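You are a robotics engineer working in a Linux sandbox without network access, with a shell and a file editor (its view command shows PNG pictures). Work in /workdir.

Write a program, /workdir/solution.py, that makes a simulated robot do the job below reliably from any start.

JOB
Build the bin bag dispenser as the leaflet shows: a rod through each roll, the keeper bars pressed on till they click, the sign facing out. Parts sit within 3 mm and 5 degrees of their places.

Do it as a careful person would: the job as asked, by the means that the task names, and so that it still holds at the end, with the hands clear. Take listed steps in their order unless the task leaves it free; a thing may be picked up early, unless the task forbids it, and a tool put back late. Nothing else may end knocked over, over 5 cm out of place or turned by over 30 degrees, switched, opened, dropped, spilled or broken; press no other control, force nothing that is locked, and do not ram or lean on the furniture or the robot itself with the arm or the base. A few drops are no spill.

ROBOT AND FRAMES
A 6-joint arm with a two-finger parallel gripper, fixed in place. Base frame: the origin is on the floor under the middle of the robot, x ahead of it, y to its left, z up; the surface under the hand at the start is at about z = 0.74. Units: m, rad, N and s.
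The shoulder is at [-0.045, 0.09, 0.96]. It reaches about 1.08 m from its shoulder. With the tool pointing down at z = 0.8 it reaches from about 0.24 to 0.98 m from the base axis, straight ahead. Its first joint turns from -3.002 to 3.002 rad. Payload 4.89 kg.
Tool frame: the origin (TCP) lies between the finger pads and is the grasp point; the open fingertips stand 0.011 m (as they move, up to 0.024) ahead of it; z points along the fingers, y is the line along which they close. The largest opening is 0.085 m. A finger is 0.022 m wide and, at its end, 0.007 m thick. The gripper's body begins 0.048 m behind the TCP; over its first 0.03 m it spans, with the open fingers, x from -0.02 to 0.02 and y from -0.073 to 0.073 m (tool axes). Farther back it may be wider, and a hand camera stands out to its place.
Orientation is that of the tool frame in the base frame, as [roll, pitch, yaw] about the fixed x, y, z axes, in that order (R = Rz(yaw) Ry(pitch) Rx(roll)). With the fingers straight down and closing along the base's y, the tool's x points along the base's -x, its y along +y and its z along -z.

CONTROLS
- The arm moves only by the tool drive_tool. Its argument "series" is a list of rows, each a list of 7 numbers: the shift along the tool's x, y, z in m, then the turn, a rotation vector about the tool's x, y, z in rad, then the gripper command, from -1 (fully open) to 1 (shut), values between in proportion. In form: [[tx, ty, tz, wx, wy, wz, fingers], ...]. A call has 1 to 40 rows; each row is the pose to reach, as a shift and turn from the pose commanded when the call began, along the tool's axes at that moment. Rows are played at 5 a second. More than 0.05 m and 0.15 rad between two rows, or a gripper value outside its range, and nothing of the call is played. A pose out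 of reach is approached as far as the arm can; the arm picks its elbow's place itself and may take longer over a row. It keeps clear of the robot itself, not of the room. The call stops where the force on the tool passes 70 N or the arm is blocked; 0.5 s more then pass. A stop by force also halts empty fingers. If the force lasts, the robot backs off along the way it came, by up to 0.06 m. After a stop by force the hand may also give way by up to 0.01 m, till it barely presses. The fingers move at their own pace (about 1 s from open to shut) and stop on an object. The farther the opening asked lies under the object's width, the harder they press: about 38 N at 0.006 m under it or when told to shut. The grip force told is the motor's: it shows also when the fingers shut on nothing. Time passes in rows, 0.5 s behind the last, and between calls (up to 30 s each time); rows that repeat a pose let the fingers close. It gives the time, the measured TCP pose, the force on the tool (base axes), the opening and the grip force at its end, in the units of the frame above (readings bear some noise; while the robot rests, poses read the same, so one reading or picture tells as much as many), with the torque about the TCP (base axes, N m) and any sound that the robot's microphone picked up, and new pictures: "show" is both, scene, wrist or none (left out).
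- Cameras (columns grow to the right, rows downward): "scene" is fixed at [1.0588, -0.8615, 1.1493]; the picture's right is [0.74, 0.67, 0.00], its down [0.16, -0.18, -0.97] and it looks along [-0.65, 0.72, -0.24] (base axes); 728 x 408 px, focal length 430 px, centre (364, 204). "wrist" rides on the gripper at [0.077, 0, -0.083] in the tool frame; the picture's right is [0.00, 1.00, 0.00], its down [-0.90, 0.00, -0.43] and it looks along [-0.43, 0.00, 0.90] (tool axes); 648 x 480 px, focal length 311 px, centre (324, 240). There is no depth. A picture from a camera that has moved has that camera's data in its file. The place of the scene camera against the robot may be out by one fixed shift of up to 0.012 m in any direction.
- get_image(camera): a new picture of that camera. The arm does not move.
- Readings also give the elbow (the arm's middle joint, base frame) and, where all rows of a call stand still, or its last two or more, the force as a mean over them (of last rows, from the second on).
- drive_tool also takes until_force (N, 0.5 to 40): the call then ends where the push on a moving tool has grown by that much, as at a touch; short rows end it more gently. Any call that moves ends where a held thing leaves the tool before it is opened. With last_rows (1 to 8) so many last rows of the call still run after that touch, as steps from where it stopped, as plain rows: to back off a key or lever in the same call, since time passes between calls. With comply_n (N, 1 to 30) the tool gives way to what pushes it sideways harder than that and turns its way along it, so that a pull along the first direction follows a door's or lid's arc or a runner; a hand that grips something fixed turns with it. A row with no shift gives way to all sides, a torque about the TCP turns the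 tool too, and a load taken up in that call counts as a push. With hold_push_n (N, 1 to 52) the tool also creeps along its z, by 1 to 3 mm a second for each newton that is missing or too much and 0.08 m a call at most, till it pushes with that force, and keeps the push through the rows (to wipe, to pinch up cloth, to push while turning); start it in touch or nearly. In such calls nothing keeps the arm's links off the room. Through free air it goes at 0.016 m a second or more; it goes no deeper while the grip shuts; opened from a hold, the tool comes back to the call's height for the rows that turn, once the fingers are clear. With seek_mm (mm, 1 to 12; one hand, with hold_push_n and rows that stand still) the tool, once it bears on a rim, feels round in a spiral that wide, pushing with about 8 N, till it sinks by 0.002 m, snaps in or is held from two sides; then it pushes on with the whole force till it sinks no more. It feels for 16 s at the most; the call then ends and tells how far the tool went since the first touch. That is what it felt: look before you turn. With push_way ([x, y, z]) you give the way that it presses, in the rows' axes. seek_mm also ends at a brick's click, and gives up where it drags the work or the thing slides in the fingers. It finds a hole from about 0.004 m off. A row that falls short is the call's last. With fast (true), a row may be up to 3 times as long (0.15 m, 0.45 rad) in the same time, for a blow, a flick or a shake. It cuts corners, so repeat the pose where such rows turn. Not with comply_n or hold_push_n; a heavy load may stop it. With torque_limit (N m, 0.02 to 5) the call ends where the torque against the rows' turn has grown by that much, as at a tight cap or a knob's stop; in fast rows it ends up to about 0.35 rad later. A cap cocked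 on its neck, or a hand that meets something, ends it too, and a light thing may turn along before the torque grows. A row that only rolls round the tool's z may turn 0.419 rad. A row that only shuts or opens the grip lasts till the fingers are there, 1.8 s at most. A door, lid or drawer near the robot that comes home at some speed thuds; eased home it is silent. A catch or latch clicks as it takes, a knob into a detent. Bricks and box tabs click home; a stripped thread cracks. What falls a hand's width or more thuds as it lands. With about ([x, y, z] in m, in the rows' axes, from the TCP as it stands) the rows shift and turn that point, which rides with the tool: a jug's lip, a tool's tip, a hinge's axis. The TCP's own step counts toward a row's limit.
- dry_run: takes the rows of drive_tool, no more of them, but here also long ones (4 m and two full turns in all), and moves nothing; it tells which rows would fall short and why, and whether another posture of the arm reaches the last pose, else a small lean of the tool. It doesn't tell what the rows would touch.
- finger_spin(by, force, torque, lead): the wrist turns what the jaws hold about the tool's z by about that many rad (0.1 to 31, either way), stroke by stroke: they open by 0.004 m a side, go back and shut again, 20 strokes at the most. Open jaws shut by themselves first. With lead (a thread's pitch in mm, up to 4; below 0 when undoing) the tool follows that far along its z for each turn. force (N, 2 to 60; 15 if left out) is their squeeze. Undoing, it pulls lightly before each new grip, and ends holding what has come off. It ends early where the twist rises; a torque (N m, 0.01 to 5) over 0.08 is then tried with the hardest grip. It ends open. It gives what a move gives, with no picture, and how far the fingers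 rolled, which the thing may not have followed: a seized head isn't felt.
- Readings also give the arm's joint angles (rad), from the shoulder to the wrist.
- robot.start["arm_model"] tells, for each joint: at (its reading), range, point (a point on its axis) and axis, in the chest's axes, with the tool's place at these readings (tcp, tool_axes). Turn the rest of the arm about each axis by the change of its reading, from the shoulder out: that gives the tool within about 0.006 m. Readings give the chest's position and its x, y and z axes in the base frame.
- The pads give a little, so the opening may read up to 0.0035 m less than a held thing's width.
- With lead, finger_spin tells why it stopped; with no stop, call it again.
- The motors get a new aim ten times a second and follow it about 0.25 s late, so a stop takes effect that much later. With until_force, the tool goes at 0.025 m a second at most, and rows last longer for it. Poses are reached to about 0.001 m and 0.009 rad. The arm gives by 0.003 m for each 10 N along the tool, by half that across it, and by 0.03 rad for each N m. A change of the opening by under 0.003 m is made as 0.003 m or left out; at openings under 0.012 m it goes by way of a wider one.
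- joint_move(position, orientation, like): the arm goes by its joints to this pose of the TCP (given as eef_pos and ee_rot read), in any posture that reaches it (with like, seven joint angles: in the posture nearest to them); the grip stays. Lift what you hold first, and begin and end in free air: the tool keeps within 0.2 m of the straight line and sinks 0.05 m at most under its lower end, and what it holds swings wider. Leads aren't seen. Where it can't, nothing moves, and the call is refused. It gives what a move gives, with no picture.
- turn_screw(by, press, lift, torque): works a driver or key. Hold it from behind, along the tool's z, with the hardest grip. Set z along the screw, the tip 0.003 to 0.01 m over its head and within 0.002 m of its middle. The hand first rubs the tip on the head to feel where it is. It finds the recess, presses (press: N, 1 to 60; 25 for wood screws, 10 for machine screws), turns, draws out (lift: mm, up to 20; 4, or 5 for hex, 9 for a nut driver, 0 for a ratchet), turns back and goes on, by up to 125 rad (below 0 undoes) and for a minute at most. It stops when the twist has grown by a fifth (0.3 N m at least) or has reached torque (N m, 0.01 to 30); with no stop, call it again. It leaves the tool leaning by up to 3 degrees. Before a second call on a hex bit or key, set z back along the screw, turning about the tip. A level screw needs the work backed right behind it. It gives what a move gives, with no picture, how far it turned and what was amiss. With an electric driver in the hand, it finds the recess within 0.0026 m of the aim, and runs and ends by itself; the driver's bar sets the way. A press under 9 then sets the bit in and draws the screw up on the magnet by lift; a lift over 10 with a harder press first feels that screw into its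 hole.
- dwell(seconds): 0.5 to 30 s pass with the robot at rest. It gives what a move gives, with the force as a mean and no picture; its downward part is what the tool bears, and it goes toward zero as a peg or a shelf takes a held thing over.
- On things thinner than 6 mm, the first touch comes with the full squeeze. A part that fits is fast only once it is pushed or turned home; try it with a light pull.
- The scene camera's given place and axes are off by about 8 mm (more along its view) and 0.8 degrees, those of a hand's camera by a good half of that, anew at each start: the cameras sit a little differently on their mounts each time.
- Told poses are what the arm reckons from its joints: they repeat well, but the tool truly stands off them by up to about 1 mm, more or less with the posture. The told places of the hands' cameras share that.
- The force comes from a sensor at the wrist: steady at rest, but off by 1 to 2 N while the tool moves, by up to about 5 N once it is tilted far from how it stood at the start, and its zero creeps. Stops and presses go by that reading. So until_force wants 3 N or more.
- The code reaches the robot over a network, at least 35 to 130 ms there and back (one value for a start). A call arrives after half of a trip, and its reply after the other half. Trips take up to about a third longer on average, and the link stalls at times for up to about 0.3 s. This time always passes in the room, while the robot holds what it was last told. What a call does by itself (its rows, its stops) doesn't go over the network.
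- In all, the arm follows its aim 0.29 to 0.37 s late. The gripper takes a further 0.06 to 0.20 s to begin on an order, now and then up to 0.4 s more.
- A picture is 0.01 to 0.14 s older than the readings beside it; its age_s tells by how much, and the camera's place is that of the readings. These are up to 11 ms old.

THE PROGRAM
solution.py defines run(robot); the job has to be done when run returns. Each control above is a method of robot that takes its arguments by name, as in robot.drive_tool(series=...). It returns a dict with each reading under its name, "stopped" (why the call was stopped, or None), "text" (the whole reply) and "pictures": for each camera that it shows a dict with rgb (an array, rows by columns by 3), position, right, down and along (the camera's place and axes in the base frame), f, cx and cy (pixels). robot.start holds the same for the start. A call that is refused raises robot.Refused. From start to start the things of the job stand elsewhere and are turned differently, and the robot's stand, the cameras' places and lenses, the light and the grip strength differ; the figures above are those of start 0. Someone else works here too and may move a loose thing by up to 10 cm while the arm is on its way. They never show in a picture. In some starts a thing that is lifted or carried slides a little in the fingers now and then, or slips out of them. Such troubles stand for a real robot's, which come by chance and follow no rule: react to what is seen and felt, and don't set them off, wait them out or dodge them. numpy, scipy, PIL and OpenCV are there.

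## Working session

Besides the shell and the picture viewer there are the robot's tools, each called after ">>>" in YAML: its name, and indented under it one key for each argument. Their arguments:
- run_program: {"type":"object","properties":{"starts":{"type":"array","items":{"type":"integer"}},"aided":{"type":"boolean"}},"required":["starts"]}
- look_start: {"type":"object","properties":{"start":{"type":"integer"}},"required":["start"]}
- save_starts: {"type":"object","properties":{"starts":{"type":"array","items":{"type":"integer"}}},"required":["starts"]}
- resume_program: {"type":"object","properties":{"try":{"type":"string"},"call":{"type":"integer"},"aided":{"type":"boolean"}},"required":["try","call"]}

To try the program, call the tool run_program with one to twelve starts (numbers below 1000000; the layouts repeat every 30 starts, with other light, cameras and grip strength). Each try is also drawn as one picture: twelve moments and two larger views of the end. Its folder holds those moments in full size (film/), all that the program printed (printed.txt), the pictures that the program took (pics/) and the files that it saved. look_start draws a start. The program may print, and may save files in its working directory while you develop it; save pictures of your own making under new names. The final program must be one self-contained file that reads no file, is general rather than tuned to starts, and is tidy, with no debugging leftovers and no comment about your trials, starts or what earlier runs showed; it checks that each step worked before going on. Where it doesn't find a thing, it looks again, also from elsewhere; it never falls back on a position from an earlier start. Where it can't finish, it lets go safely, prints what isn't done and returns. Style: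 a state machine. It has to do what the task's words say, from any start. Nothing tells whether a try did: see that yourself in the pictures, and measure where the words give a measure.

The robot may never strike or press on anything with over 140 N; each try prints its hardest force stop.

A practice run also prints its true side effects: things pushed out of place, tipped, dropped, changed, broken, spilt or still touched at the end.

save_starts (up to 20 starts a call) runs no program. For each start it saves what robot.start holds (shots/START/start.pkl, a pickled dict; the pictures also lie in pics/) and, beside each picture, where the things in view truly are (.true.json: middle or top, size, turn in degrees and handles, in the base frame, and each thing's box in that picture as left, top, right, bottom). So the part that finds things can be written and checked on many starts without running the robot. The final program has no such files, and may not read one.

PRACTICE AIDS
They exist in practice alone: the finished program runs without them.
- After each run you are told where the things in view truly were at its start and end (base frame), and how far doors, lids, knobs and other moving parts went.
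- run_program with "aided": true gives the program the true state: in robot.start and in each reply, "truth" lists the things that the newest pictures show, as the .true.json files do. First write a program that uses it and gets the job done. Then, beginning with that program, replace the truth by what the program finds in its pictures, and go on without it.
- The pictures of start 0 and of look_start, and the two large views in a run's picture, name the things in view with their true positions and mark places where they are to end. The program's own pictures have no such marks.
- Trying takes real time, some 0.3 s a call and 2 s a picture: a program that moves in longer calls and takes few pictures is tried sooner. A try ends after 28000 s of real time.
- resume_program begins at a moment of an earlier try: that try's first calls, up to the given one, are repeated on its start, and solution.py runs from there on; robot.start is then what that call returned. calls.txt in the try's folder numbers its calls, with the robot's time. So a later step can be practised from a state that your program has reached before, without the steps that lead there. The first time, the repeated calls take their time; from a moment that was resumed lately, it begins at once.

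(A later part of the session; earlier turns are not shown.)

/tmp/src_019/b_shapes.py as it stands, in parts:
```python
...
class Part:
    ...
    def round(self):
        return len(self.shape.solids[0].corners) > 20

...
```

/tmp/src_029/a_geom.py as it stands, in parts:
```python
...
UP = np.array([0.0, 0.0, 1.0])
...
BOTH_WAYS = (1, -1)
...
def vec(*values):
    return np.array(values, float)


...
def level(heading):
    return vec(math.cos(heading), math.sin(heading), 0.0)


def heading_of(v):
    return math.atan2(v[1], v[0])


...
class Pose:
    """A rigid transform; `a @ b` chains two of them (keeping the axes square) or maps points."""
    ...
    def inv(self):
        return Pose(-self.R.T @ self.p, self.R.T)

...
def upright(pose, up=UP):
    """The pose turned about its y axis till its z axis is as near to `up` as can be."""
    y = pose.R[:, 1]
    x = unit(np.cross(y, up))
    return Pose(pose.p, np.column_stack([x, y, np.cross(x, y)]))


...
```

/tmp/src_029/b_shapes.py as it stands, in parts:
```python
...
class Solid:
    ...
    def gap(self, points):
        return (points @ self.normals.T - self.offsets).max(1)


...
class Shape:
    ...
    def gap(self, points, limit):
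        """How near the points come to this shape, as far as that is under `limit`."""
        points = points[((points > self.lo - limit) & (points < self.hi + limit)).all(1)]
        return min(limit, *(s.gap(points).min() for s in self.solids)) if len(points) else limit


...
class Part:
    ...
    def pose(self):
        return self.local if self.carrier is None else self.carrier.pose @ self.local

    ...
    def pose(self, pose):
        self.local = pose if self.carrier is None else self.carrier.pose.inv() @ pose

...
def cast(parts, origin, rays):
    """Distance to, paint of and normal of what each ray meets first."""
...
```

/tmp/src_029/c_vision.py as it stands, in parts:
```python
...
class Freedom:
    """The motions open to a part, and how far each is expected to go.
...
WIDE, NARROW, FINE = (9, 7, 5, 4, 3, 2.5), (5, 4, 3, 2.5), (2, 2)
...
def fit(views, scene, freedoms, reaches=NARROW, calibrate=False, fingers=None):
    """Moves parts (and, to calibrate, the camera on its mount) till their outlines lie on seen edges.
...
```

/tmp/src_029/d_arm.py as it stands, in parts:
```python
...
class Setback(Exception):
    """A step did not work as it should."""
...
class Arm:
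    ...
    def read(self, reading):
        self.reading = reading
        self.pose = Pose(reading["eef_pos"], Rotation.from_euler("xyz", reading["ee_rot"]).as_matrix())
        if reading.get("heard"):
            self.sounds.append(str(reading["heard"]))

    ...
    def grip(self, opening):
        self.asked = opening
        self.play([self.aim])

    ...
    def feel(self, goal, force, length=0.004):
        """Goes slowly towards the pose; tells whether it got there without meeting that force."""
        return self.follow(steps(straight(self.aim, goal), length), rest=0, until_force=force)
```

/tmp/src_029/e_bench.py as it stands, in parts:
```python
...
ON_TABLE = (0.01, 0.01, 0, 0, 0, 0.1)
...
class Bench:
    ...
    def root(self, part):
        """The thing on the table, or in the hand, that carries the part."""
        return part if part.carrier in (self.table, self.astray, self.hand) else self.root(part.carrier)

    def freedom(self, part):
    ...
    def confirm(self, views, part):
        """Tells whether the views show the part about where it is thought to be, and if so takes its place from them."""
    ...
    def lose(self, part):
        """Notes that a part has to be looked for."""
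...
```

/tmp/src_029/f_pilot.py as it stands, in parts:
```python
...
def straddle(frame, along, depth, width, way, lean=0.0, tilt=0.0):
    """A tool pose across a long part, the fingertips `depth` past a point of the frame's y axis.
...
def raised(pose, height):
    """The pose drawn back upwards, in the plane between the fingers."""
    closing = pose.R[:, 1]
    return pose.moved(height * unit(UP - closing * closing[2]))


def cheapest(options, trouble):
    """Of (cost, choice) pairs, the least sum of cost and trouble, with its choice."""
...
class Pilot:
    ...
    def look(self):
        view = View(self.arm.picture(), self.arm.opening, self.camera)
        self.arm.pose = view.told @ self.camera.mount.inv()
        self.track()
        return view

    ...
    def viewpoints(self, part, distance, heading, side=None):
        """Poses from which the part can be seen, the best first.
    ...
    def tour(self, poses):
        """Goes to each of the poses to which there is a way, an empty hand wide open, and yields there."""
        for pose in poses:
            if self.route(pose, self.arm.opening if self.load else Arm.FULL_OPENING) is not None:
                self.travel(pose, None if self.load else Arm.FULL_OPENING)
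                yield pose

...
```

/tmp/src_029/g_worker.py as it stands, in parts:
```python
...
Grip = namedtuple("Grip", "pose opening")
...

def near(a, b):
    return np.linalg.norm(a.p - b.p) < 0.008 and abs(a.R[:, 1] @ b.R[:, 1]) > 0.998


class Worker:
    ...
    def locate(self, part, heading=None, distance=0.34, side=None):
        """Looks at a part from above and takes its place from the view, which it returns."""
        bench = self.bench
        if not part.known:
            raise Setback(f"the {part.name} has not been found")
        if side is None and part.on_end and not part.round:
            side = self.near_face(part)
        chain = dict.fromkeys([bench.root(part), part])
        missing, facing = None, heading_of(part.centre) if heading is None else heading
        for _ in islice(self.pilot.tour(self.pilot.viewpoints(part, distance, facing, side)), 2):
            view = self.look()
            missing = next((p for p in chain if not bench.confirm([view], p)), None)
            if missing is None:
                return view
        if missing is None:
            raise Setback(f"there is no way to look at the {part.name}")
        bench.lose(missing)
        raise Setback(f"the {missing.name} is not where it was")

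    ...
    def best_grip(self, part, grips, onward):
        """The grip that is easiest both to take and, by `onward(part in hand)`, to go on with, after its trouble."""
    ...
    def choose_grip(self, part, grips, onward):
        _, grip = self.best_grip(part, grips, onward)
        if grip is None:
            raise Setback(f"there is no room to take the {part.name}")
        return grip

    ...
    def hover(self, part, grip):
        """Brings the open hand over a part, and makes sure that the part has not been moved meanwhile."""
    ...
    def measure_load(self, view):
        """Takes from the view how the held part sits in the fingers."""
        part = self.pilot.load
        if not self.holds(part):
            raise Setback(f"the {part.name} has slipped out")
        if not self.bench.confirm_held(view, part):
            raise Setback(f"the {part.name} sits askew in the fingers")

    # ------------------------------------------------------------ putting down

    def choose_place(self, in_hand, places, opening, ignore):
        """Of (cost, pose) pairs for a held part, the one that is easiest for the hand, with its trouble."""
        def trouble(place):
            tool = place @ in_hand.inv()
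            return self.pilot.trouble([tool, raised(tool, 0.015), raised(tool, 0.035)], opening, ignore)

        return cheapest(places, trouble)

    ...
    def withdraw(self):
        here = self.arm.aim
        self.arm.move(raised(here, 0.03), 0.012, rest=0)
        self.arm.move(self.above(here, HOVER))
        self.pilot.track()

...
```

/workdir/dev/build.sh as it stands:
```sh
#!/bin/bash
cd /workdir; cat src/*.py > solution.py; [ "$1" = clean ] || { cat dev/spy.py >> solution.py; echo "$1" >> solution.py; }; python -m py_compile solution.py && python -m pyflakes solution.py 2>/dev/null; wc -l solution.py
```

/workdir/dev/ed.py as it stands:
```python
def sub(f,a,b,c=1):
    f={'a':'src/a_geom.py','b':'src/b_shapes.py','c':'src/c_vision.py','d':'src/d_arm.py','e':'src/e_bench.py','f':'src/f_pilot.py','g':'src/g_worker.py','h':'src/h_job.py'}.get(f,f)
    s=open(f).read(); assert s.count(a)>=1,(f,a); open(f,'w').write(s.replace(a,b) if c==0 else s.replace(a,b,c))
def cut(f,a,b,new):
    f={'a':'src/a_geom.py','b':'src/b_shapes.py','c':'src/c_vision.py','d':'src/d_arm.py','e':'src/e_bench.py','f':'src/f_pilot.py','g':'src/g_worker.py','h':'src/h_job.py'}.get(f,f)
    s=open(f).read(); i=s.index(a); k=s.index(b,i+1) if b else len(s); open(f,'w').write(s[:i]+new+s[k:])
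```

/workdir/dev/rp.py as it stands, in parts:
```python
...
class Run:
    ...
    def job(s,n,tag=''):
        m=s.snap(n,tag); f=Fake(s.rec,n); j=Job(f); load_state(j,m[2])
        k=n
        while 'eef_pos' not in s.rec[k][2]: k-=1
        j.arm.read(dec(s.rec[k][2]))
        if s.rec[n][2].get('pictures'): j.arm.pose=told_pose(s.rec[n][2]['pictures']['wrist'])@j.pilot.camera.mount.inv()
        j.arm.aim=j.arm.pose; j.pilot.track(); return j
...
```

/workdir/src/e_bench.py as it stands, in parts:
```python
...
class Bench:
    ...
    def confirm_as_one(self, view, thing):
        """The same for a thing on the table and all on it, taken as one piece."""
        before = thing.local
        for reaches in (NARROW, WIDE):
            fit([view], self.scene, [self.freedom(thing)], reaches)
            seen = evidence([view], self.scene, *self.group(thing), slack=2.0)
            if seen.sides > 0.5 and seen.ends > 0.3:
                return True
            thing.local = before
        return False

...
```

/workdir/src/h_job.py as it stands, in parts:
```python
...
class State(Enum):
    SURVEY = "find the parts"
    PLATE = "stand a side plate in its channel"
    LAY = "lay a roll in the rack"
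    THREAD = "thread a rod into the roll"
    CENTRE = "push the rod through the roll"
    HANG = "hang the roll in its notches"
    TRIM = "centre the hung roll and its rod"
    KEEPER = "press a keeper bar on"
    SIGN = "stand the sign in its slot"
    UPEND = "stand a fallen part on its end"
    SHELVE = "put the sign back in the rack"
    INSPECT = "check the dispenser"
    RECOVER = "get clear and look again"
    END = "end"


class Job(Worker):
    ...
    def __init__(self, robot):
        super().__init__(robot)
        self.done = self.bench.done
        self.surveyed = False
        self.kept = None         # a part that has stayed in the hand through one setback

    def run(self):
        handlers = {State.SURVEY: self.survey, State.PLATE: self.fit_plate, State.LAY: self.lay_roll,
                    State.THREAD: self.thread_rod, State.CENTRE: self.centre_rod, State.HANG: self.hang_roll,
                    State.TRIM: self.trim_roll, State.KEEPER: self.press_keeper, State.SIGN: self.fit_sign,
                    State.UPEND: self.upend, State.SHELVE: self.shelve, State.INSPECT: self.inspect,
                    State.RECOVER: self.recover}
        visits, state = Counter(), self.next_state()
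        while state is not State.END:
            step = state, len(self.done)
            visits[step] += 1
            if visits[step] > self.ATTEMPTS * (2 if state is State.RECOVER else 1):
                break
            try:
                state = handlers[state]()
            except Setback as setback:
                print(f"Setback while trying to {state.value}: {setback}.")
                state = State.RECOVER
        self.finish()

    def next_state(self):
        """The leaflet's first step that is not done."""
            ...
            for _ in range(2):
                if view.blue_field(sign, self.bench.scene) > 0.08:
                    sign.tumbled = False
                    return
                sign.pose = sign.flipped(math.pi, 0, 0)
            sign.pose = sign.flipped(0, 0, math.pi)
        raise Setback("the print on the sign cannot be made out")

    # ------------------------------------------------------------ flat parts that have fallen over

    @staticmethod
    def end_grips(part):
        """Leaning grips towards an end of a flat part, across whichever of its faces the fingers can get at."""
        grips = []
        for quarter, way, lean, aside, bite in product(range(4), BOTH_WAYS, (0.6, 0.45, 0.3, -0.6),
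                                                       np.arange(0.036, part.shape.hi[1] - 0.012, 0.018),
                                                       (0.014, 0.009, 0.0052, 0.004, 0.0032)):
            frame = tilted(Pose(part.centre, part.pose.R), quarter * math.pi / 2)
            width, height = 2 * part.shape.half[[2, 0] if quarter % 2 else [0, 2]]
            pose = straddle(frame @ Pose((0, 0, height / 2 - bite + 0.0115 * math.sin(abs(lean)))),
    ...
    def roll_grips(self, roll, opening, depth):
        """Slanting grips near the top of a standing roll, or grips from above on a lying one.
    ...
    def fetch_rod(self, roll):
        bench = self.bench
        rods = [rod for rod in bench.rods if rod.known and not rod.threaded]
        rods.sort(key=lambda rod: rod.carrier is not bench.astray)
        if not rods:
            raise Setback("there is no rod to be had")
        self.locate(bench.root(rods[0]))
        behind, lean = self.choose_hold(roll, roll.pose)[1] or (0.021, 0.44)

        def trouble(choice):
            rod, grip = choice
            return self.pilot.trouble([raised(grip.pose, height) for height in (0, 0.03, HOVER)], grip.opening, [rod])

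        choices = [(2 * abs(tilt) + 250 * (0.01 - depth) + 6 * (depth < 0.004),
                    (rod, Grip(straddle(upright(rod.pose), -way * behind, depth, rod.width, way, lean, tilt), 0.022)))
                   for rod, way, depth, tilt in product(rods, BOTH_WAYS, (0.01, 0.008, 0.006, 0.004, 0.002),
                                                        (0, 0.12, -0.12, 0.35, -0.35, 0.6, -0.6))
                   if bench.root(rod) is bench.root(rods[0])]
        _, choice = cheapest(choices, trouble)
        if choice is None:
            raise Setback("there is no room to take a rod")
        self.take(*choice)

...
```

```bash
cd /workdir && cat > /tmp/e.py <<'E'
exec(open('dev/ed.py').read())
sub('g','''def near(a, b):''','''class HemmedIn(Setback):
    """There is no room for any of the (cost, grip) pairs on a part."""

    def __init__(self, part, grips):
        super().__init__(f"there is no room to take the {part.name}")
        self.part, self.grips = part, grips


def near(a, b):''')
sub('g','''            raise Setback(f"there is no room to take the {part.name}")
        return grip''','''            raise HemmedIn(part, grips)
        return grip''')
sub('g','''    # ------------------------------------------------------------ putting down
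''','''    # ------------------------------------------------------------ sliding

    def presses(self, part):
        """The (cost, grip) pairs that set the fingertips on top of a lying part, astride it if it is round."""
        frame, opening, presses = upright(Pose(part.centre, part.pose.R)), 0.55 * part.width * part.round, []
        for along in vec(0, 0.4, -0.4, 0.8, -0.8) * part.shape.half[1]:
            height = 0.1 - cast([part], frame @ (0, along, 0.1), -frame.R[:, 2:].T)[0][0] - 0.15 * opening
            presses += [(30 * abs(along) + 3 * abs(lean) + 3 * abs(tilt),
                         Grip(straddle(frame @ Pose(height * UP), along, 0, opening, way, lean, tilt), opening))
                        for way, lean, tilt in product(BOTH_WAYS, (0, 0.4, -0.4, 0.8, -0.8), (0, 0.3, -0.3))]
        return presses

    def choose_slide(self, part, grips):
        """The level shift after which a part can be had by one of the grips, and how to press on it for that."""
        bench, start, presses = self.bench, part.pose, self.presses(part)
        group = bench.group(part)

        def gaps(shift):
            part.pose = start.moved(shift + 0.002 * UP)
            return np.array([part.gap(other, 0.002) for other in bench.scene if other not in group])

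        def easiest_press(shift):
            return cheapest(presses, lambda press: self.pilot.trouble(
                [raised(press.pose, 0.03)] + [press.pose.moved(s * shift) for s in (0, 0.5, 1)], press.opening, group))

        def trouble(shift):
            if any((gaps(s * shift) < tight - 0.002).any() for s in np.linspace(0.1, 1, 10)):
                return math.inf
            part.pose = start.moved(shift)
            moved = [(cost, Grip(grip.pose.moved(shift), grip.opening)) for cost, grip in grips]
            edge = max(map(bench.over_edge, part.pose @ part.shape.corners[::7]))
            return 5 * edge + easiest_press(shift)[0] + self.best_grip(part, moved, lambda in_hand: 0)[0]

        tight, along = gaps(0), heading_of(start.R[:, 1])
        _, shift = cheapest([(40 * length, length * level(along + math.radians(swing)))
                             for length, swing in product((0.03, 0.06, 0.1, 0.14), range(0, 360, 30))], trouble)
        part.pose = start
        if shift is None:
            raise Setback(f"there is no way to slide the {part.name} clear")
        return shift, easiest_press(shift)[1]

    def slide(self, part, shift, press):
        """Drags a part along under the pressed fingertips."""
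        arm = self.arm
        self.hover(part, press)
        if arm.feel(raised(press.pose, -0.012), 7):
            raise Setback(f"the {part.name} is not felt under the fingers")
        before = arm.pose.p
        arm.feel(arm.aim.moved(shift), 20)
        part.pose = part.pose.moved((arm.pose.p - before) * (1, 1, 0))
        self.withdraw()

    # ------------------------------------------------------------ putting down
''')
sub('h','''    UPEND = "stand a fallen part on its end"
''','''    SLIDE = "slide a part into the open"
    UPEND = "stand a fallen part on its end"
''')
sub('h','''State.UPEND: self.upend, State.SHELVE: self.shelve, State.INSPECT: self.inspect,
                    State.RECOVER: self.recover}''','''State.SLIDE: self.slide_clear, State.UPEND: self.upend, State.SHELVE: self.shelve,
                    State.INSPECT: self.inspect, State.RECOVER: self.recover}''')
sub('h','''                state = State.RECOVER
''','''                self.setback = setback
                state = State.SLIDE if isinstance(setback, HemmedIn) else State.RECOVER
''')
sub('h','''        self.kept = None ''','''        self.setback = None      # the latest one
        self.kept = None ''')
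sub('h','''    # ------------------------------------------------------------ flat parts that have fallen over
''','''    # ------------------------------------------------------------ parts that have fallen over

    def slide_clear(self):
        """Slides the part that was found hemmed in to where the fingers can get round it."""
        bench, part = self.bench, self.setback.part
        if part.on_end or part.carrier not in (bench.table, bench.astray):
            return State.RECOVER
        self.slide(part, *self.choose_slide(part, self.setback.grips))
        self.locate(part)
        return self.next_state()
''')
sub('h','''            raise Setback("there is no room to take a rod")
''','''            raise HemmedIn(rods[0], [(cost, grip) for cost, (rod, grip) in choices if rod is rods[0]])
''')
E
python /tmp/e.py; cat > /tmp/t2.py <<'E'
exec(open('dev/rp.py').read())
import time
for r,n,name in (('21_4',74,'side plate'),('21_5',120,'keeper bar'),('22_16',434,'sign'),('29_9',106,'blue roll')):
    R=Run(r); j=R.job(n,'fallen'); b=j.bench
    part=next((p for p in b.parts if p.name==name and (p.tumbled or p.carrier is b.astray)),None) or next(p for p in b.parts if p.name==name)
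    if r=='21_5': part=min(b.keepers,key=lambda k:np.linalg.norm(k.centre-(0.651,0.344,0.748)))
    part.lost=False; t=time.time()
    try:
        sh,pr=j.choose_slide(part,j.roll_grips(part,0.07,0.012) if part.round else j.end_grips(part))
        print(r,sh.round(3),(upright(Pose(part.centre,part.pose.R)).inv()@pr.pose).p.round(3),pr.pose.R[:,2].round(2),pr.opening,'%.0fs'%(time.time()-t))
    except Setback as e: print(r,e,'%.0fs'%(time.time()-t))
E
python /tmp/t2.py; ls dev; cat dev/resume.py 2>/dev/null | head -30
```

```text
21_4 [-0.017  0.057  0.   ] [-0.     0.     0.027] [-0.03 -0.03 -1.  ] 0.0 2s
21_5 [-0.042 -0.043  0.   ] [-0.007  0.     0.031] [-0.21  0.21 -0.96] 0.0 2s
22_16 [-0.007 -0.029  0.   ] [0.    0.    0.026] [-0. -0. -1.] 0.0 5s
29_9 there is no way to slide the blue roll clear 16s
build.sh
calb.py
dry.py
ed.py
ex1.py
ex2.py
ex3.py
ex4.py
ex5.py
ex6.py
glint.py
head.py
huntb.py
lay.py
lay2.py
layouts.pkl
layouts.py
lg
lib.py
lib0.py
meas.py
mont.py
pics.py
replay.py
resume.py
rp.py
slides.py
spy.py
stat.py
t1.py
t2.py
t3.py
t4.py
t5.py
t6.py
t7.py
u.py
"""dev/resume.py RUN CALL : appends the state at that call to solution.py"""
exec(open('dev/rp.py').read())
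m=Run(sys.argv[1]).snap(int(sys.argv[2]),'=='); print(m[:2])
open('solution.py','a').write('RESUME=%r\n'%m[2])
```

```bash
cd /workdir && dev/build.sh "ONLY=lambda j,p: p in j.bench.plates" && python dev/resume.py 21_4 74 && sed -n 72,77p runs/021_start4/calls.txt | cut -c1-150
```

```text
2617 solution.py
(74, '== PLATE')
72 141.8 s get_image
73 149.8 s drive_tool
74 149.8 s get_image
75 159.4 s drive_tool
76 159.5 s get_image
77 161.2 s drive_tool
```

>>> resume_program:
  try: "021_start4"
  call: 74
  aided: true

```text
start 4: the program ran to its end; ended at 420 s after 150 calls; force stops 0; side effects: none; picture: runs/030_start4/film.png
truly, at the start (base frame, m): dispenser base middle [0.448, 0.47, 0.752], turned -44.0 degrees; side plate middle [0.546, 0.358, 0.779], turned -45.0 degrees; side plate middle [0.578, 0.326, 0.779], turned -45.0 degrees; rod middle [0.236, 0.661, 0.76], turned -42.0 degrees; black bag roll middle [0.102, 0.695, 0.822], turned -103.0 degrees; rod middle [0.266, 0.634, 0.76], turned -42.0 degrees; green bag roll middle [0.317, 0.871, 0.822], turned -31.0 degrees; rod middle [0.296, 0.608, 0.76], turned -42.0 degrees; blue bag roll middle [0.21, 0.751, 0.822], turned -64.0 degrees; colour sign middle [0.61, 0.295, 0.764], turned -135.0 degrees; keeper bar middle [0.702, 0.289, 0.748], turned -31.0 degrees; keeper bar middle [0.709, 0.152, 0.748], turned 151.0 degrees; plate rack middle [0.578, 0.326, 0.75], turned -45.0 degrees
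truly, at the end (base frame, m): dispenser base middle [0.448, 0.471, 0.752], turned -44.0 degrees; side plate middle [0.523, 0.412, 0.781], turned -44.0 degrees; side plate middle [0.387, 0.545, 0.781], turned 136.0 degrees; rod middle [0.236, 0.661, 0.76], turned -42.0 degrees; black bag roll middle [0.102, 0.695, 0.822], turned -103.0 degrees; rod middle [0.266, 0.634, 0.76], turned -42.0 degrees; green bag roll middle [0.317, 0.871, 0.822], turned -31.0 degrees; rod middle [0.296, 0.608, 0.76], turned -42.0 degrees; blue bag roll middle [0.21, 0.751, 0.822], turned -64.0 degrees; colour sign middle [0.368, 0.39, 0.766], turned -44.0 degrees; keeper bar middle [0.702, 0.289, 0.748], turned -31.0 degrees; keeper bar middle [0.709, 0.152, 0.748], turned 151.0 degrees; dispenser leaflet middle [0.606, 0.648, 0.873], turned -45.0 degrees; plate rack middle [0.578, 0.326, 0.75], turned -45.0 degrees
Setback while trying to stand a fallen part on its end: there is no room to take the side plate.
Setback while trying to slide a part into the open: the side plate is not where it was.
Setback while trying to stand a fallen part on its end: the fingers did not shut on the side plate.
Setback while trying to stand a fallen part on its end: the fingers did not shut on the side plate.
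Setback while trying to stand a fallen part on its end: the side plate is not under the hand.
Not done: blue roll, green roll, black roll, keeper bar, keeper bar.
```

```bash
cd /workdir && ALL=1 dev/lg 30_4 | cut -c1-150 | head -90
```

```text
== PLATE 0 t 0 cpu 1
    .1 t=156.3 25r  [0.5278, 0.4778, 1.0021] F[0.5, -0.3, 0.9] o=0.0848
  seen#2 side plate True 50/72/99 err [1.1, 1.6, 0.4] tilt 90
!! there is no room to take the side plate
    .3 t=161.0 7r  [0.4637, 0.4531, 0.8406] F[-0.1, -0.2, 0.5] o=0.0
  one#4 side plate True [0.68, 0.56, 1.0] err [0.7, 1.7, 0.2] tilt 90
    .5 t=165.5 19r 7 [0.4771, 0.4413, 0.7832] F[-0.6, -0.2, 1.2] o=0.0 TOUCH 18
    .6 t=169.5 16r 20 [0.4202, 0.4247, 0.7851] F[2.5, 0.3, 6.3] o=0.0
    .7 t=170.8 3r  [0.413, 0.43, 0.8111] F[-0.8, -0.4, -0.6] o=0.0
    .8 t=172.4 4r  [0.4066, 0.4357, 0.8403] F[-0.3, -0.6, -0.2] o=0.0
    .9 t=174.8 7r  [0.4688, 0.4632, 1.0031] F[-0.2, -0.2, 0.6] o=0.0851
  seen#10 side plate False 21/10/70 err [0.7, -26.9, 12.0] tilt 90
  seen#10 side plate False 25/12/74 err [2.0, -29.5, 5.2] tilt 90
    .11 t=177.8 10r  [0.485, 0.4023, 1.0022] F[-0.7, 0.2, -0.1] o=0.0851
  seen#12 side plate False 13/17/73 err [2.2, -29.0, 9.8] tilt 90
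  seen#12 side plate False 20/22/76 err [2.4, -30.6, 6.1] tilt 90
!! the side plate is not where it was
    .13 t=180.6 8r  [0.3556, 0.4794, 1.0549] F[0.0, -0.5, 0.0] o=0.0851
    .15 t=184.3 14r  [0.365, 0.3631, 1.0555] F[-0.8, -0.7, -2.5] o=0.0851
    .17 t=187.9 14r  [0.4832, 0.349, 1.0556] F[0.4, -0.8, -0.7] o=0.0851
    .19 t=196.1 36r  [0.4824, 0.475, 1.0549] F[0.5, -0.3, 1.9] o=0.0851
  fallen#20 side plate True heap [0.455 0.429 0.757] [-1.    0.05  0.01] err [0.0, -0.4, 0.3] tilt 90
== PLATE 20 t 196.1 cpu 10
    .21 t=206.5 24r  [0.5012, 0.4731, 1.0026] F[0.2, 0.0, 1.0] o=0.0851
  seen#22 side plate True 52/73/99 err [-0.5, -1.0, -0.1] tilt 90
  grip side plate [-0.019  0.1    0.033] [ 0.34  0.38 -0.86] cpu 11
    .23 t=210.6 13r  [0.3898, 0.3561, 0.843] F[-1.2, -0.7, -3.1] o=0.0792
  one#24 side plate True [0.92, 0.8, 0.99] err [-3.9, 5.7, -1.5] tilt 90
    .25 t=212.4 4r  [0.387, 0.3497, 0.817] F[-1.7, -0.5, -2.8] o=0.0792
    .26 t=214.7 8r 7 [0.3873, 0.35, 0.787] F[-1.2, -0.8, -2.8] o=0.0792
    .27 t=216.8 1r  [0.3869, 0.3496, 0.7893] F[-3.0, -0.8, 3.1] o=0.0
!! the fingers did not shut on the side plate
    .28 t=218.4 1r  [0.3868, 0.3493, 0.7894] F[-1.5, -1.3, -1.4] o=0.0099
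    .29 t=219.8 3r  [0.3871, 0.3497, 0.8171] F[-1.3, -0.8, -3.2] o=0.0099
    .30 t=221.3 4r  [0.3871, 0.3495, 0.8476] F[-1.2, -0.7, -3.6] o=0.0099
== PLATE 30 t 221.3 cpu 11
    .31 t=224.6 12r  [0.4988, 0.4676, 1.0056] F[0.2, -0.6, 0.1] o=0.0851
  seen#32 side plate True 71/43/91 err [-20.5, 7.4, -1.6] tilt 90
  grip side plate [-0.01   0.1    0.033] [ 0.32  0.41 -0.85] cpu 12
    .33 t=228.4 12r  [0.3956, 0.3499, 0.8517] F[-1.5, -0.7, -3.2] o=0.0792
  one#34 side plate True [0.47, 0.3, 0.86] err [-17.6, 0.1, -0.2] tilt 90
    .35 t=230.2 4r  [0.3979, 0.3558, 0.8166] F[-0.9, -0.5, -2.9] o=0.0792
    .36 t=232.6 8r 7 [0.3979, 0.357, 0.7865] F[-1.9, -1.1, -2.9] o=0.0792
    .37 t=235.1 1r  [0.398, 0.3566, 0.7899] F[-1.0, -1.2, 6.4] o=0.0
!! the fingers did not shut on the side plate
    .38 t=236.7 1r  [0.3979, 0.3564, 0.7903] F[-1.5, -1.0, -2.5] o=0.0099
    .39 t=238.0 3r  [0.398, 0.3556, 0.8161] F[-0.5, -0.7, -3.3] o=0.0099
    .40 t=239.5 4r  [0.3995, 0.3549, 0.8464] F[-1.7, -0.7, -3.7] o=0.0099
== PLATE 40 t 239.5 cpu 12
    .41 t=242.8 12r  [0.5085, 0.4768, 1.0191] F[-0.3, -0.9, 0.3] o=0.0848
  seen#42 side plate False 17/30/78 err [-20.7, 3.6, -17.6] tilt 90
  seen#42 side plate True 61/50/93 err [-20.7, 4.4, -4.7] tilt 90
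  grip side plate [-0.01   0.064  0.033] [ 0.32  0.35 -0.88] cpu 13
    .43 t=246.6 11r  [0.4076, 0.4029, 0.8535] F[-0.8, -0.6, -2.5] o=0.0787
  one#44 side plate True [0.53, 0.31, 0.94] err [-10.0, -6.3, -3.3] tilt 90
    .45 t=249.9 10r  [0.5008, 0.5001, 1.0113] F[0.2, -0.3, 0.0] o=0.0848
  seen#46 side plate True 48/45/97 err [-14.4, -2.2, -2.7] tilt 90
!! the side plate is not under the hand
== PLATE 46 t 249.9 cpu 14
    .47 t=251.5 3r  [0.4973, 0.4976, 1.0155] F[-0.2, -0.4, 0.3] o=0.0848
  seen#48 side plate True 58/65/99 err [-4.6, -1.2, -0.4] tilt 90
  grip side plate [-0.015  0.046  0.033] [ 0.37  0.31 -0.87] cpu 15
    .49 t=255.4 12r  [0.4162, 0.4251, 0.8401] F[-1.5, -0.1, -2.8] o=0.0787
  one#50 side plate True [0.75, 0.38, 0.99] err [-4.0, -0.6, -1.6] tilt 90
    .51 t=257.4 4r  [0.4175, 0.4225, 0.8081] F[-1.4, -0.6, -2.2] o=0.0787
    .52 t=259.7 8r 7 [0.4175, 0.4225, 0.7788] F[-0.8, -0.5, -2.8] o=0.0787
    .53 t=261.7 1r  [0.4176, 0.4223, 0.779] F[-0.9, -0.9, -3.1] o=0.0659
    .54 t=263.1 3r  [0.4178, 0.4223, 0.8081] F[-1.2, -1.0, -4.2] o=0.0659
    .55 t=264.6 4r  [0.4176, 0.4225, 0.8386] F[-0.8, -1.2, -3.9] o=0.0659
  load#56 side plate 65/78/95 [-27.4, -0.0, 41.8] pitch -32.6 slope 2.8 err [-0.2, -1.5, 0.3] tilt 90
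    .57 t=273.8 31r  [0.3731, 0.5587, 1.0157] F[-2.7, 0.1, -1.0] o=0.0659
  load#58 side plate 96/77/98 [-27.3, -0.1, 41.9] pitch -32.9 slope 89.8 err [-0.4, -0.4, -1.0] tilt 90
  one#58 base True [0.8, 0.33, 0.92] err [-0.6, 1.8, 1.0] tilt 0
    .59 t=275.9 5r  [0.3728, 0.5588, 0.9279] F[-2.0, 0.3, -1.0] o=0.0659
  load#60 side plate 93/83/98 [-27.4, -0.1, 41.8] pitch -32.9 slope 89.8 err [-0.4, -0.3, -0.2] tilt 90
  one#60 base True [0.92, 0.88, 0.96] err [-1.3, 1.6, 1.0] tilt 0
    .61 t=277.5 3r  [0.3725, 0.5598, 0.9195] F[-2.4, -0.1, -0.4] o=0.0659
    .62 t=280.6 14r 10 [0.3729, 0.5599, 0.8991] F[-2.0, 0.6, 0.9] o=0.0659 TOUCH 13
  load#63 side plate 92/94/99 [-27.2, -0.0, 42.0] pitch -33.2 slope 89.7 err [-0.6, 0.1, -0.5] tilt 90
    .64 t=282.1 1r  [0.3729, 0.5598, 0.8992] F[-2.3, 0.6, -0.1] o=0.076
    .65 t=283.4 3r  [0.3728, 0.5598, 0.9284] F[-2.0, 0.1, -0.4] o=0.076
    .66 t=285.0 4r  [0.3729, 0.5599, 0.959] F[-2.3, -0.1, -0.8] o=0.076
== PLATE 66 t 285.0 cpu 18
    .67 t=289.7 18r  [0.4235, 0.4665, 1.0931] F[-0.6, -0.6, -1.2] o=0.0851
  seen#68 side plate True 98/79/98 err [-2.5, -2.0, -1.9] tilt 90
    .69 t=294.3 18r  [0.36, 0.5201, 0.879] F[-2.3, -0.9, -4.7] o=0.0216
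  one#70 side plate True [0.96, 0.69, 0.78] err [0.1, -0.4, -3.2] tilt 90
    .71 t=296.1 4r  [0.362, 0.5181, 0.8517] F[-2.5, -0.3, -3.9] o=0.0216
    .72 t=298.5 8r 7 [0.3619, 0.5181, 0.8215] F[-2.8, -0.6, -4.4] o=0.0216
    .73 t=300.0 1r  [0.362, 0.5181, 0.8215] F[-2.4, -0.3, -4.5] o=0.0061
```

```bash
cd /workdir && python dev/rp.py 30_4 2 20 24 32
```

```text
(no output)
```

View /workdir/v/a.png

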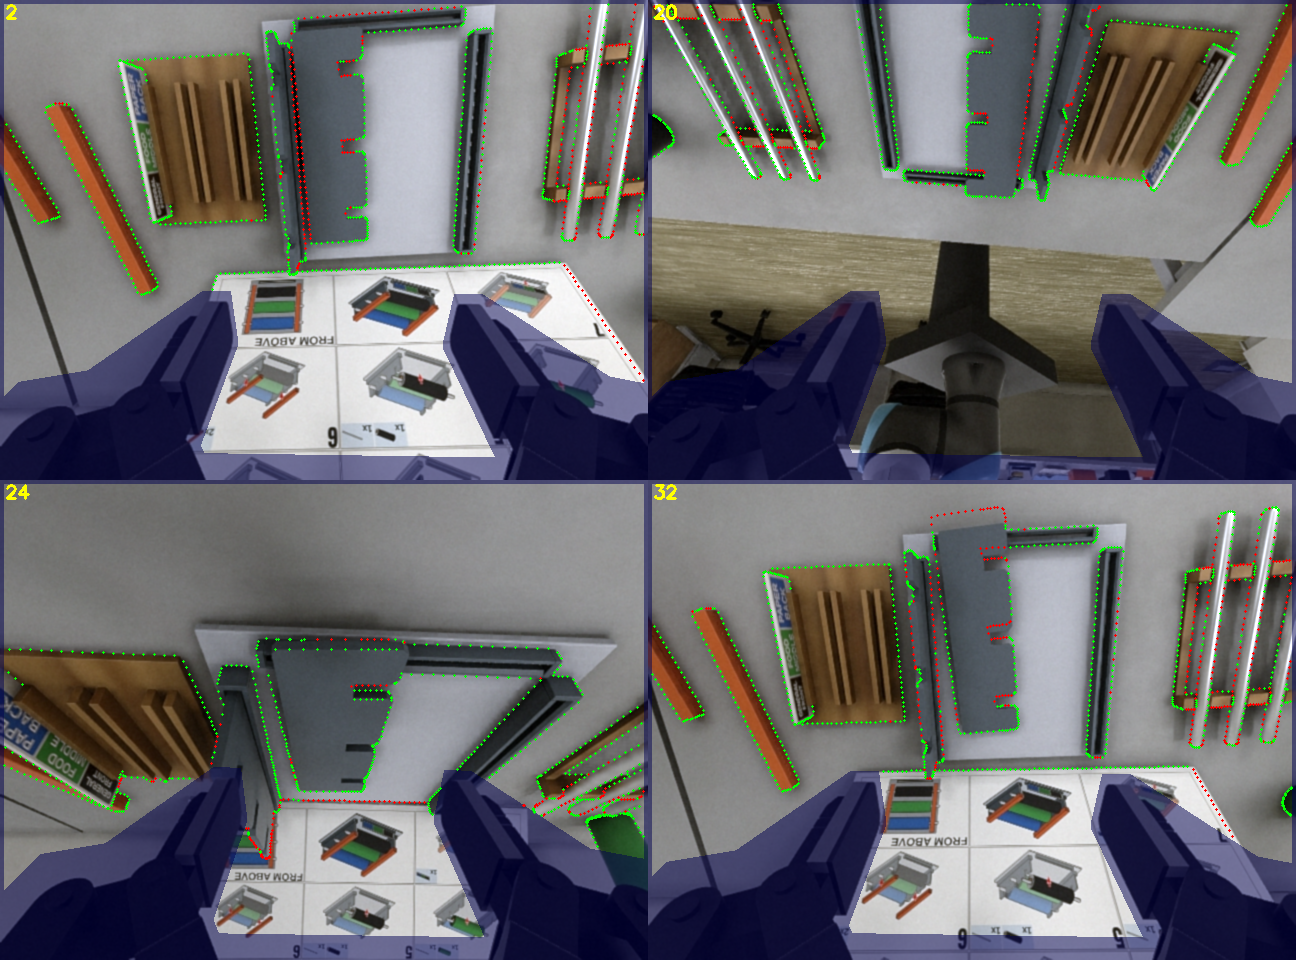

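```bash
cd /workdir && cat > /tmp/e.py <<'E'
exec(open('dev/ed.py').read())
cut('g','''        chain = dict.fromkeys([bench.root(part), part])''','''        bench.lose(missing)''','''        chain, views = dict.fromkeys([bench.root(part), part]), []
        poses = self.pilot.viewpoints(part, distance, heading_of(part.centre) if heading is None else heading, side)
        if bench.root(part).carrier is bench.astray:        # its height is open, so it takes two views
            views = [self.look() for _ in islice(self.pilot.tour(poses[1:]), 1)]
        missing = None
        for _ in islice(self.pilot.tour(poses), 2):
            view = self.look()
            missing = next((p for p in chain if not bench.confirm(views + [view], p)), None)
            if missing is None:
                return view
        if missing is None:
            raise Setback(f"there is no way to look at the {part.name}")
''')
sub('e','''        """The same for a thing on the table and all on it, taken as one piece."""
        before = thing.local
        for reaches in (NARROW, WIDE):
            fit([view], self.scene, [self.freedom(thing)], reaches)''','''        """The same for a thing on the table and all on it, taken as one piece."""
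        before = thing.local
        for reaches in (NARROW, WIDE):
            fit([view], self.scene, [Freedom(thing, ON_TABLE, Pose(thing.centre))], reaches)''')
sub('g','''        """Drags a part along under the pressed fingertips."""''','''        """Drags a part along under the pressed fingertips; how far it has followed them has to be seen."""''')
sub('g','''        before = arm.pose.p
        arm.feel(arm.aim.moved(shift), 20)
        part.pose = part.pose.moved((arm.pose.p - before) * (1, 1, 0))
        self.withdraw()
''','''        arm.feel(arm.aim.moved(shift), 20)
        part.pose = part.pose.moved(shift)
        self.bench.lose(part)
''')
cut('h','''        if part.on_end or part.carrier not in (bench.table, bench.astray):''','''    @staticmethod
    def end_grips''','''        if not part.on_end and part.carrier in (bench.table, bench.astray):
            self.slide(part, *self.choose_slide(part, self.setback.grips))
        return State.RECOVER

''')
E
python /tmp/e.py; grep -n "confirm_as_one" src/*.py; dev/build.sh "ONLY=lambda j,p: p not in j.bench.rolls and p is not j.bench.sign" && python dev/resume.py 21_5 120; sed -n 119,121p runs/021_start5/calls.txt
```

```text
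src/e_bench.py:118:    def confirm_as_one(self, view, thing):
src/g_worker.py:122:            sharp = bench.confirm([view], root) if root in bench.rods else bench.confirm_as_one(view, root)
src/g_worker.py:254:                if not bench.confirm_as_one(view, root) or np.linalg.norm(holder.centre - before) > 0.01:
2617 solution.py
(120, '== KEEPER')
119 238.7 s drive_tool
120 238.7 s get_image
121 250.4 s drive_tool
```

```bash
cd /workdir && python - <<'E'
exec(open('dev/ed.py').read())
sub('g','''        part.pose = part.pose.moved(shift)
        self.bench.lose(part)
''','''        part.pose = part.pose.moved(shift)
        self.bench.lose(part)
        self.withdraw()
''')
E
dev/build.sh "ONLY=lambda j,p: p not in j.bench.rolls and p is not j.bench.sign" && python dev/resume.py 21_5 120
```

```text
2618 solution.py
(120, '== KEEPER')
```

>>> resume_program:
  try: "021_start5"
  call: 120
  aided: true

```text
start 5: the program ran to its end; ended at 706 s after 196 calls; force stops 0; side effects: none; picture: runs/031_start5/film.png
truly, at the start (base frame, m): dispenser base middle [0.564, 0.43, 0.752], turned -43.0 degrees; side plate middle [0.668, 0.322, 0.779], turned -45.0 degrees; side plate middle [0.7, 0.29, 0.779], turned -45.0 degrees; rod middle [0.368, 0.63, 0.76], turned -33.0 degrees; black bag roll middle [0.254, 0.512, 0.822], turned -140.0 degrees; rod middle [0.402, 0.609, 0.76], turned -33.0 degrees; green bag roll middle [0.496, 0.802, 0.822], turned 87.0 degrees; rod middle [0.436, 0.587, 0.76], turned -33.0 degrees; blue bag roll middle [0.257, 0.698, 0.822], turned -73.0 degrees; colour sign middle [0.732, 0.258, 0.764], turned -135.0 degrees; keeper bar middle [0.781, 0.208, 0.748], turned -48.0 degrees; keeper bar middle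 [0.841, 0.124, 0.748], turned -75.0 degrees; slide clicker middle [0.124, 0.76, 0.749], turned -49.0 degrees; travel mouse middle [0.039, 0.81, 0.754], turned -40.0 degrees; notepad middle [0.219, 0.849, 0.75], turned -35.0 degrees; rod rest middle [0.403, 0.608, 0.751], turned 57.0 degrees
truly, at the end (base frame, m): dispenser base middle [0.564, 0.43, 0.752], turned -43.0 degrees; side plate middle [0.639, 0.371, 0.781], turned -43.0 degrees; side plate middle [0.502, 0.502, 0.781], turned -44.0 degrees; rod middle [0.368, 0.63, 0.76], turned -33.0 degrees; black bag roll middle [0.254, 0.512, 0.822], turned -140.0 degrees; rod middle [0.402, 0.609, 0.76], turned -33.0 degrees; green bag roll middle [0.496, 0.802, 0.822], turned 87.0 degrees; rod middle [0.436, 0.587, 0.76], turned -33.0 degrees; blue bag roll middle [0.257, 0.698, 0.822], turned -73.0 degrees; colour sign middle [0.732, 0.258, 0.764], turned -135.0 degrees; keeper bar middle [0.638, 0.329, 0.748], turned -45.0 degrees; keeper bar middle [0.841, 0.124, 0.748], turned -75.0 degrees; plate rack middle [0.701, 0.289, 0.75], turned -45.0 degrees
Setback while trying to stand a fallen part on its end: there is no room to take the keeper bar.
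Setback while trying to stand a fallen part on its end: there is no room to take the keeper bar.
Setback while trying to stand a fallen part on its end: the plate rack cannot be made out under the keeper bar.
Setback while trying to press a keeper bar on: the keeper bar sits askew in the fingers.
Setback while trying to stand a fallen part on its end: the plate rack cannot be made out under the keeper bar.
Setback while trying to press a keeper bar on: the keeper bar sits askew in the fingers.
Setback while trying to stand a fallen part on its end: the plate rack cannot be made out under the keeper bar.
Not done: blue roll, green roll, black roll, keeper bar, keeper bar, sign.
```

```bash
cd /workdir && ALL=1 dev/lg 31_5 | cut -c1-150 | head -100
```

```text
== KEEPER 0 t 0 cpu 1
    .1 t=245.0 26r  [0.6138, 0.4665, 0.9982] F[-0.5, -0.1, 0.2] o=0.0851
  seen#2 base True 97/82/99 err [0.5, -1.4, -0.2] tilt 0
    .3 t=249.6 16r  [0.5628, 0.43, 0.8777] F[0.1, 0.4, -0.8] o=0.0851
  seen#4 keeper bar True 100/83/59 err [-1.0, 2.3, 0.1] tilt 90
    .5 t=253.0 11r  [0.6811, 0.3136, 0.9206] F[-0.9, -0.1, 0.6] o=0.0851
  seen#6 keeper bar True 100/95/71 err [-0.6, 1.6, 0.1] tilt 90
  groove 0.09
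  groove -0.04
!! there is no room to take the keeper bar
    .7 t=262.9 36r  [0.668, 0.3263, 0.8367] F[-0.5, 0.1, 0.9] o=0.0
  one#8 keeper bar False [0.98, 0.0, 0.94] err [-0.6, 1.6, 0.1] tilt 90
    .9 t=268.8 23r  [0.7055, 0.372, 0.9944] F[-0.6, 0.2, 0.2] o=0.0851
  seen#10 keeper bar True 100/90/97 err [-0.3, 0.4, 0.1] tilt 90
    .11 t=274.4 23r  [0.6676, 0.3266, 0.8365] F[-0.3, 0.1, 0.7] o=0.0
  one#12 keeper bar False [0.89, 0.0, 0.96] err [-0.3, 0.4, 0.1] tilt 90
    .13 t=278.9 18r 7 [0.6553, 0.3384, 0.7794] F[-0.6, -0.1, 2.0] o=0.0 TOUCH 18
    .14 t=282.8 16r 20 [0.6137, 0.2952, 0.7796] F[-0.4, 0.2, 0.2] o=0.0
    .15 t=284.1 3r  [0.6195, 0.2895, 0.808] F[-0.5, -0.2, 0.0] o=0.0
    .16 t=285.6 4r  [0.6263, 0.2828, 0.8363] F[-0.5, 0.2, 0.6] o=0.0
    .17 t=286.7 1r  [0.6263, 0.2828, 0.8363] F[-0.5, 0.3, 0.5] o=0.01
    .18 t=288.0 3r  [0.6329, 0.2772, 0.865] F[-0.3, 0.1, 0.4] o=0.01
    .19 t=289.6 4r  [0.6394, 0.2705, 0.8939] F[-0.6, -0.4, 0.2] o=0.01
    .20 t=293.3 15r  [0.5617, 0.3809, 1.0466] F[-0.2, 0.1, -0.4] o=0.0851
    .22 t=297.0 14r  [0.5269, 0.2594, 1.0468] F[0.5, 0.5, -0.5] o=0.0851
    .24 t=300.6 14r  [0.6446, 0.2155, 1.0465] F[-0.5, 0.1, 0.5] o=0.0851
    .26 t=309.0 36r  [0.6838, 0.3382, 1.0468] F[-0.8, 0.1, 0.4] o=0.0851
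  find#27 keeper bar True 98/100/84 [0.645 0.338 0.748]
  fallen#27 keeper bar True table [0.645 0.338 0.748] [0. 0. 1.] err [-0.5, 1.7, 0.1] tilt 90
== KEEPER 27 t 309.0 cpu 10
    .28 t=319.3 26r  [0.6129, 0.4659, 0.9978] F[-0.3, -0.4, 0.5] o=0.0851
  seen#29 base True 96/86/99 err [0.5, -1.4, -0.2] tilt 0
    .30 t=321.7 6r  [0.7003, 0.3663, 0.994] F[-0.4, 0.2, 0.2] o=0.0851
  seen#31 keeper bar True 100/80/97 err [-0.4, 0.8, 0.1] tilt 90
!! there is no room to take the keeper bar
    .32 t=328.8 23r  [0.6639, 0.3221, 0.8366] F[-0.2, 0.2, 0.8] o=0.0
  one#33 keeper bar False [0.8, 0.0, 0.92] err [-0.4, 0.8, 0.1] tilt 90
    .34 t=334.6 23r  [0.7007, 0.3676, 0.9943] F[-0.5, -0.1, 0.1] o=0.0851
  seen#35 keeper bar True 100/80/97 err [-0.3, 1.0, 0.1] tilt 90
    .36 t=340.2 23r  [0.6637, 0.3218, 0.8365] F[-0.4, -0.4, 0.8] o=0.0
  one#37 keeper bar False [0.56, 0.0, 0.91] err [-0.3, 1.0, 0.1] tilt 90
    .38 t=344.7 18r 7 [0.6509, 0.3345, 0.7792] F[-0.1, -0.3, 1.6] o=0.0 TOUCH 18
    .39 t=347.1 8r 20 [0.6295, 0.3124, 0.7794] F[-0.1, 0.2, 0.5] o=0.0
    .40 t=348.4 3r  [0.6363, 0.3064, 0.8079] F[-0.4, -0.5, 0.1] o=0.0
    .41 t=349.9 4r  [0.6434, 0.3001, 0.8367] F[-0.6, -0.1, -0.3] o=0.0
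    .42 t=351.2 1r  [0.6434, 0.3001, 0.8367] F[-0.6, -0.1, -0.2] o=0.01
    .43 t=352.5 3r  [0.6494, 0.2946, 0.865] F[-0.5, -0.1, -0.2] o=0.01
    .44 t=354.0 4r  [0.6557, 0.2883, 0.8937] F[-0.8, -0.1, 0.2] o=0.01
    .45 t=357.8 15r  [0.5764, 0.3966, 1.0469] F[0.1, 0.0, -0.7] o=0.0847
    .47 t=361.4 14r  [0.5429, 0.2747, 1.0468] F[0.4, 0.3, -0.4] o=0.0847
    .49 t=365.1 14r  [0.6616, 0.2325, 1.0462] F[-0.4, -0.2, 0.2] o=0.0847
    .51 t=373.2 36r  [0.6985, 0.3546, 1.0464] F[-0.9, 0.1, 0.4] o=0.0847
  find#52 keeper bar True 99/87/81 [0.639 0.332 0.748]
  fallen#52 keeper bar True table [0.639 0.332 0.748] [0. 0. 1.] err [-0.7, 0.5, 0.1] tilt 90
== KEEPER 52 t 373.2 cpu 18
    .53 t=383.6 26r  [0.6134, 0.4655, 0.9977] F[-0.4, 0.1, 0.3] o=0.0847
  seen#54 base True 95/87/99 err [0.5, -1.2, -0.2] tilt 0
    .55 t=386.0 6r  [0.6945, 0.36, 0.9943] F[-0.7, 0.5, 0.0] o=0.0847
  seen#56 keeper bar True 100/90/97 err [-0.4, -0.4, 0.1] tilt 90
  grip keeper bar [0.    0.104 0.038] [ 0.39  0.41 -0.83] cpu 19
    .57 t=390.1 14r  [0.5679, 0.258, 0.8382] F[0.9, -0.4, -0.3] o=0.0292
  one#58 keeper bar True [1.0, 0.67, 0.96] err [0.0, 1.4, 0.1] tilt 90
    .59 t=391.8 4r  [0.5662, 0.2568, 0.8078] F[0.6, -0.5, -0.4] o=0.0292
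    .60 t=394.1 8r 7 [0.5658, 0.2565, 0.7773] F[0.5, -0.3, -0.6] o=0.0292
    .61 t=395.4 1r  [0.5658, 0.2565, 0.7774] F[0.7, -0.2, -0.5] o=0.0166
    .62 t=396.7 3r  [0.5657, 0.2566, 0.8072] F[0.6, -0.5, -1.6] o=0.0166
    .63 t=398.2 4r  [0.5657, 0.2566, 0.8376] F[0.3, -0.6, -1.8] o=0.0166
  load#64 keeper bar 97/85/56 [-69.3, 0.7, 82.5] pitch -35.0 slope 0.7 err [-0.4, 2.5, 0.7] tilt 90
    .65 t=407.7 38r  [0.6635, 0.2854, 1.074] F[1.2, -0.9, -1.8] o=0.0166
  load#66 keeper bar 86/85/87 [-68.8, 0.7, 81.9] pitch -35.4 slope 89.7 err [0.7, 2.3, 1.8] tilt 90
  one#66 plate rack False [0.0, 0.0, 0.98] err [0.0, -1.0, -0.2] tilt 0
    .67 t=413.9 25r  [0.7562, 0.3126, 0.9969] F[-0.6, 0.4, -0.5] o=0.0166
  seen#68 plate rack True 85/92/95 err [0.7, -0.5, -0.2] tilt 0
    .69 t=419.9 25r  [0.6652, 0.2858, 1.0727] F[1.7, -0.6, -1.9] o=0.0166
  load#70 keeper bar 97/71/88 [-69.0, 0.8, 82.5] pitch -35.4 slope 89.4 err [1.1, 2.5, 2.2] tilt 90
  one#70 plate rack False [0.0, 0.0, 0.98] err [0.7, -0.5, -0.2] tilt 0
    .71 t=426.6 25r  [0.7572, 0.3126, 0.9964] F[-0.6, 0.1, -0.1] o=0.0166
  seen#72 plate rack True 78/95/95 err [0.7, -0.8, -0.2] tilt 0
    .73 t=432.6 25r  [0.6647, 0.2856, 1.0732] F[1.2, -0.7, -1.8] o=0.0166
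  load#74 keeper bar 100/78/86 [-69.1, 0.8, 83.0] pitch -35.5 slope 89.6 err [0.7, 1.4, 2.4] tilt 90
  one#74 plate rack False [0.0, 0.0, 0.98] err [0.7, -0.8, -0.2] tilt 0
    .75 t=438.8 25r  [0.7569, 0.3121, 0.9963] F[-0.6, 0.0, 0.0] o=0.0166
  seen#76 plate rack True 83/92/95 err [0.5, -0.7, -0.2] tilt 0
!! the plate rack cannot be made out under the keeper bar
== KEEPER 77 t 438.8 cpu 23
    .78 t=442.4 9r  [0.5665, 0.2943, 0.9505] F[1.1, -0.4, -1.0] o=0.0166
  load#79 keeper bar 100/64/54 [-69.3, 0.6, 85.9] pitch -36.0 slope 0.8 err [-0.9, 1.5, -0.6] tilt 90
  one#79 base True [0.97, 0.79, 0.97] err [0.4, -1.3, -0.2] tilt 0
    .80 t=445.0 5r  [0.5656, 0.2928, 0.8627] F[0.8, -0.5, -0.8] o=0.0166
  load#81 keeper bar 21/41/59 [-58.6, 0.7, 95.2] pitch -44.3 slope 8.5 err [0.2, 2.5, -14.5] tilt 90
  one#81 base True [0.91, 0.94, 0.97] err [-0.1, -0.9, -0.2] tilt 0
    .82 t=448.7 4r  [0.5644, 0.2917, 0.8532] F[0.7, -0.6, -1.1] o=0.0166
    .83 t=451.1 13r 30 [0.5652, 0.2919, 0.8495] F[1.1, -0.5, 0.2] o=0.0166 TOUCH 9
  load#84 keeper bar 89/78/50 [-59.5, 0.7, 99.3] pitch -45.0 slope 0.0 err [-0.2, -0.6, -0.6] tilt 89
    .85 t=453.4 4r  [0.5648, 0.2923, 0.86] F[0.8, -0.5, -1.8] o=0.0166
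    .86 t=454.7 3r  [0.5618, 0.2889, 0.8619] F[0.9, -0.3, -1.3] o=0.0166
  load#87 keeper bar 89/78/50 [-59.6, 0.7, 99.6] pitch -45.0 slope 0.1 err [-0.5, -0.5, -0.7] tilt 89
  one#87 base True [0.93, 0.97, 0.97] err [0.2, -1.1, -0.2] tilt 0
    .88 t=456.9 3r  [0.5617, 0.289, 0.8543] F[0.8, -0.6, -1.0] o=0.0166
    .89 t=459.4 13r 30 [0.5614, 0.2882, 0.8493] F[0.6, -0.5, -0.1] o=0.0166 TOUCH 9
```

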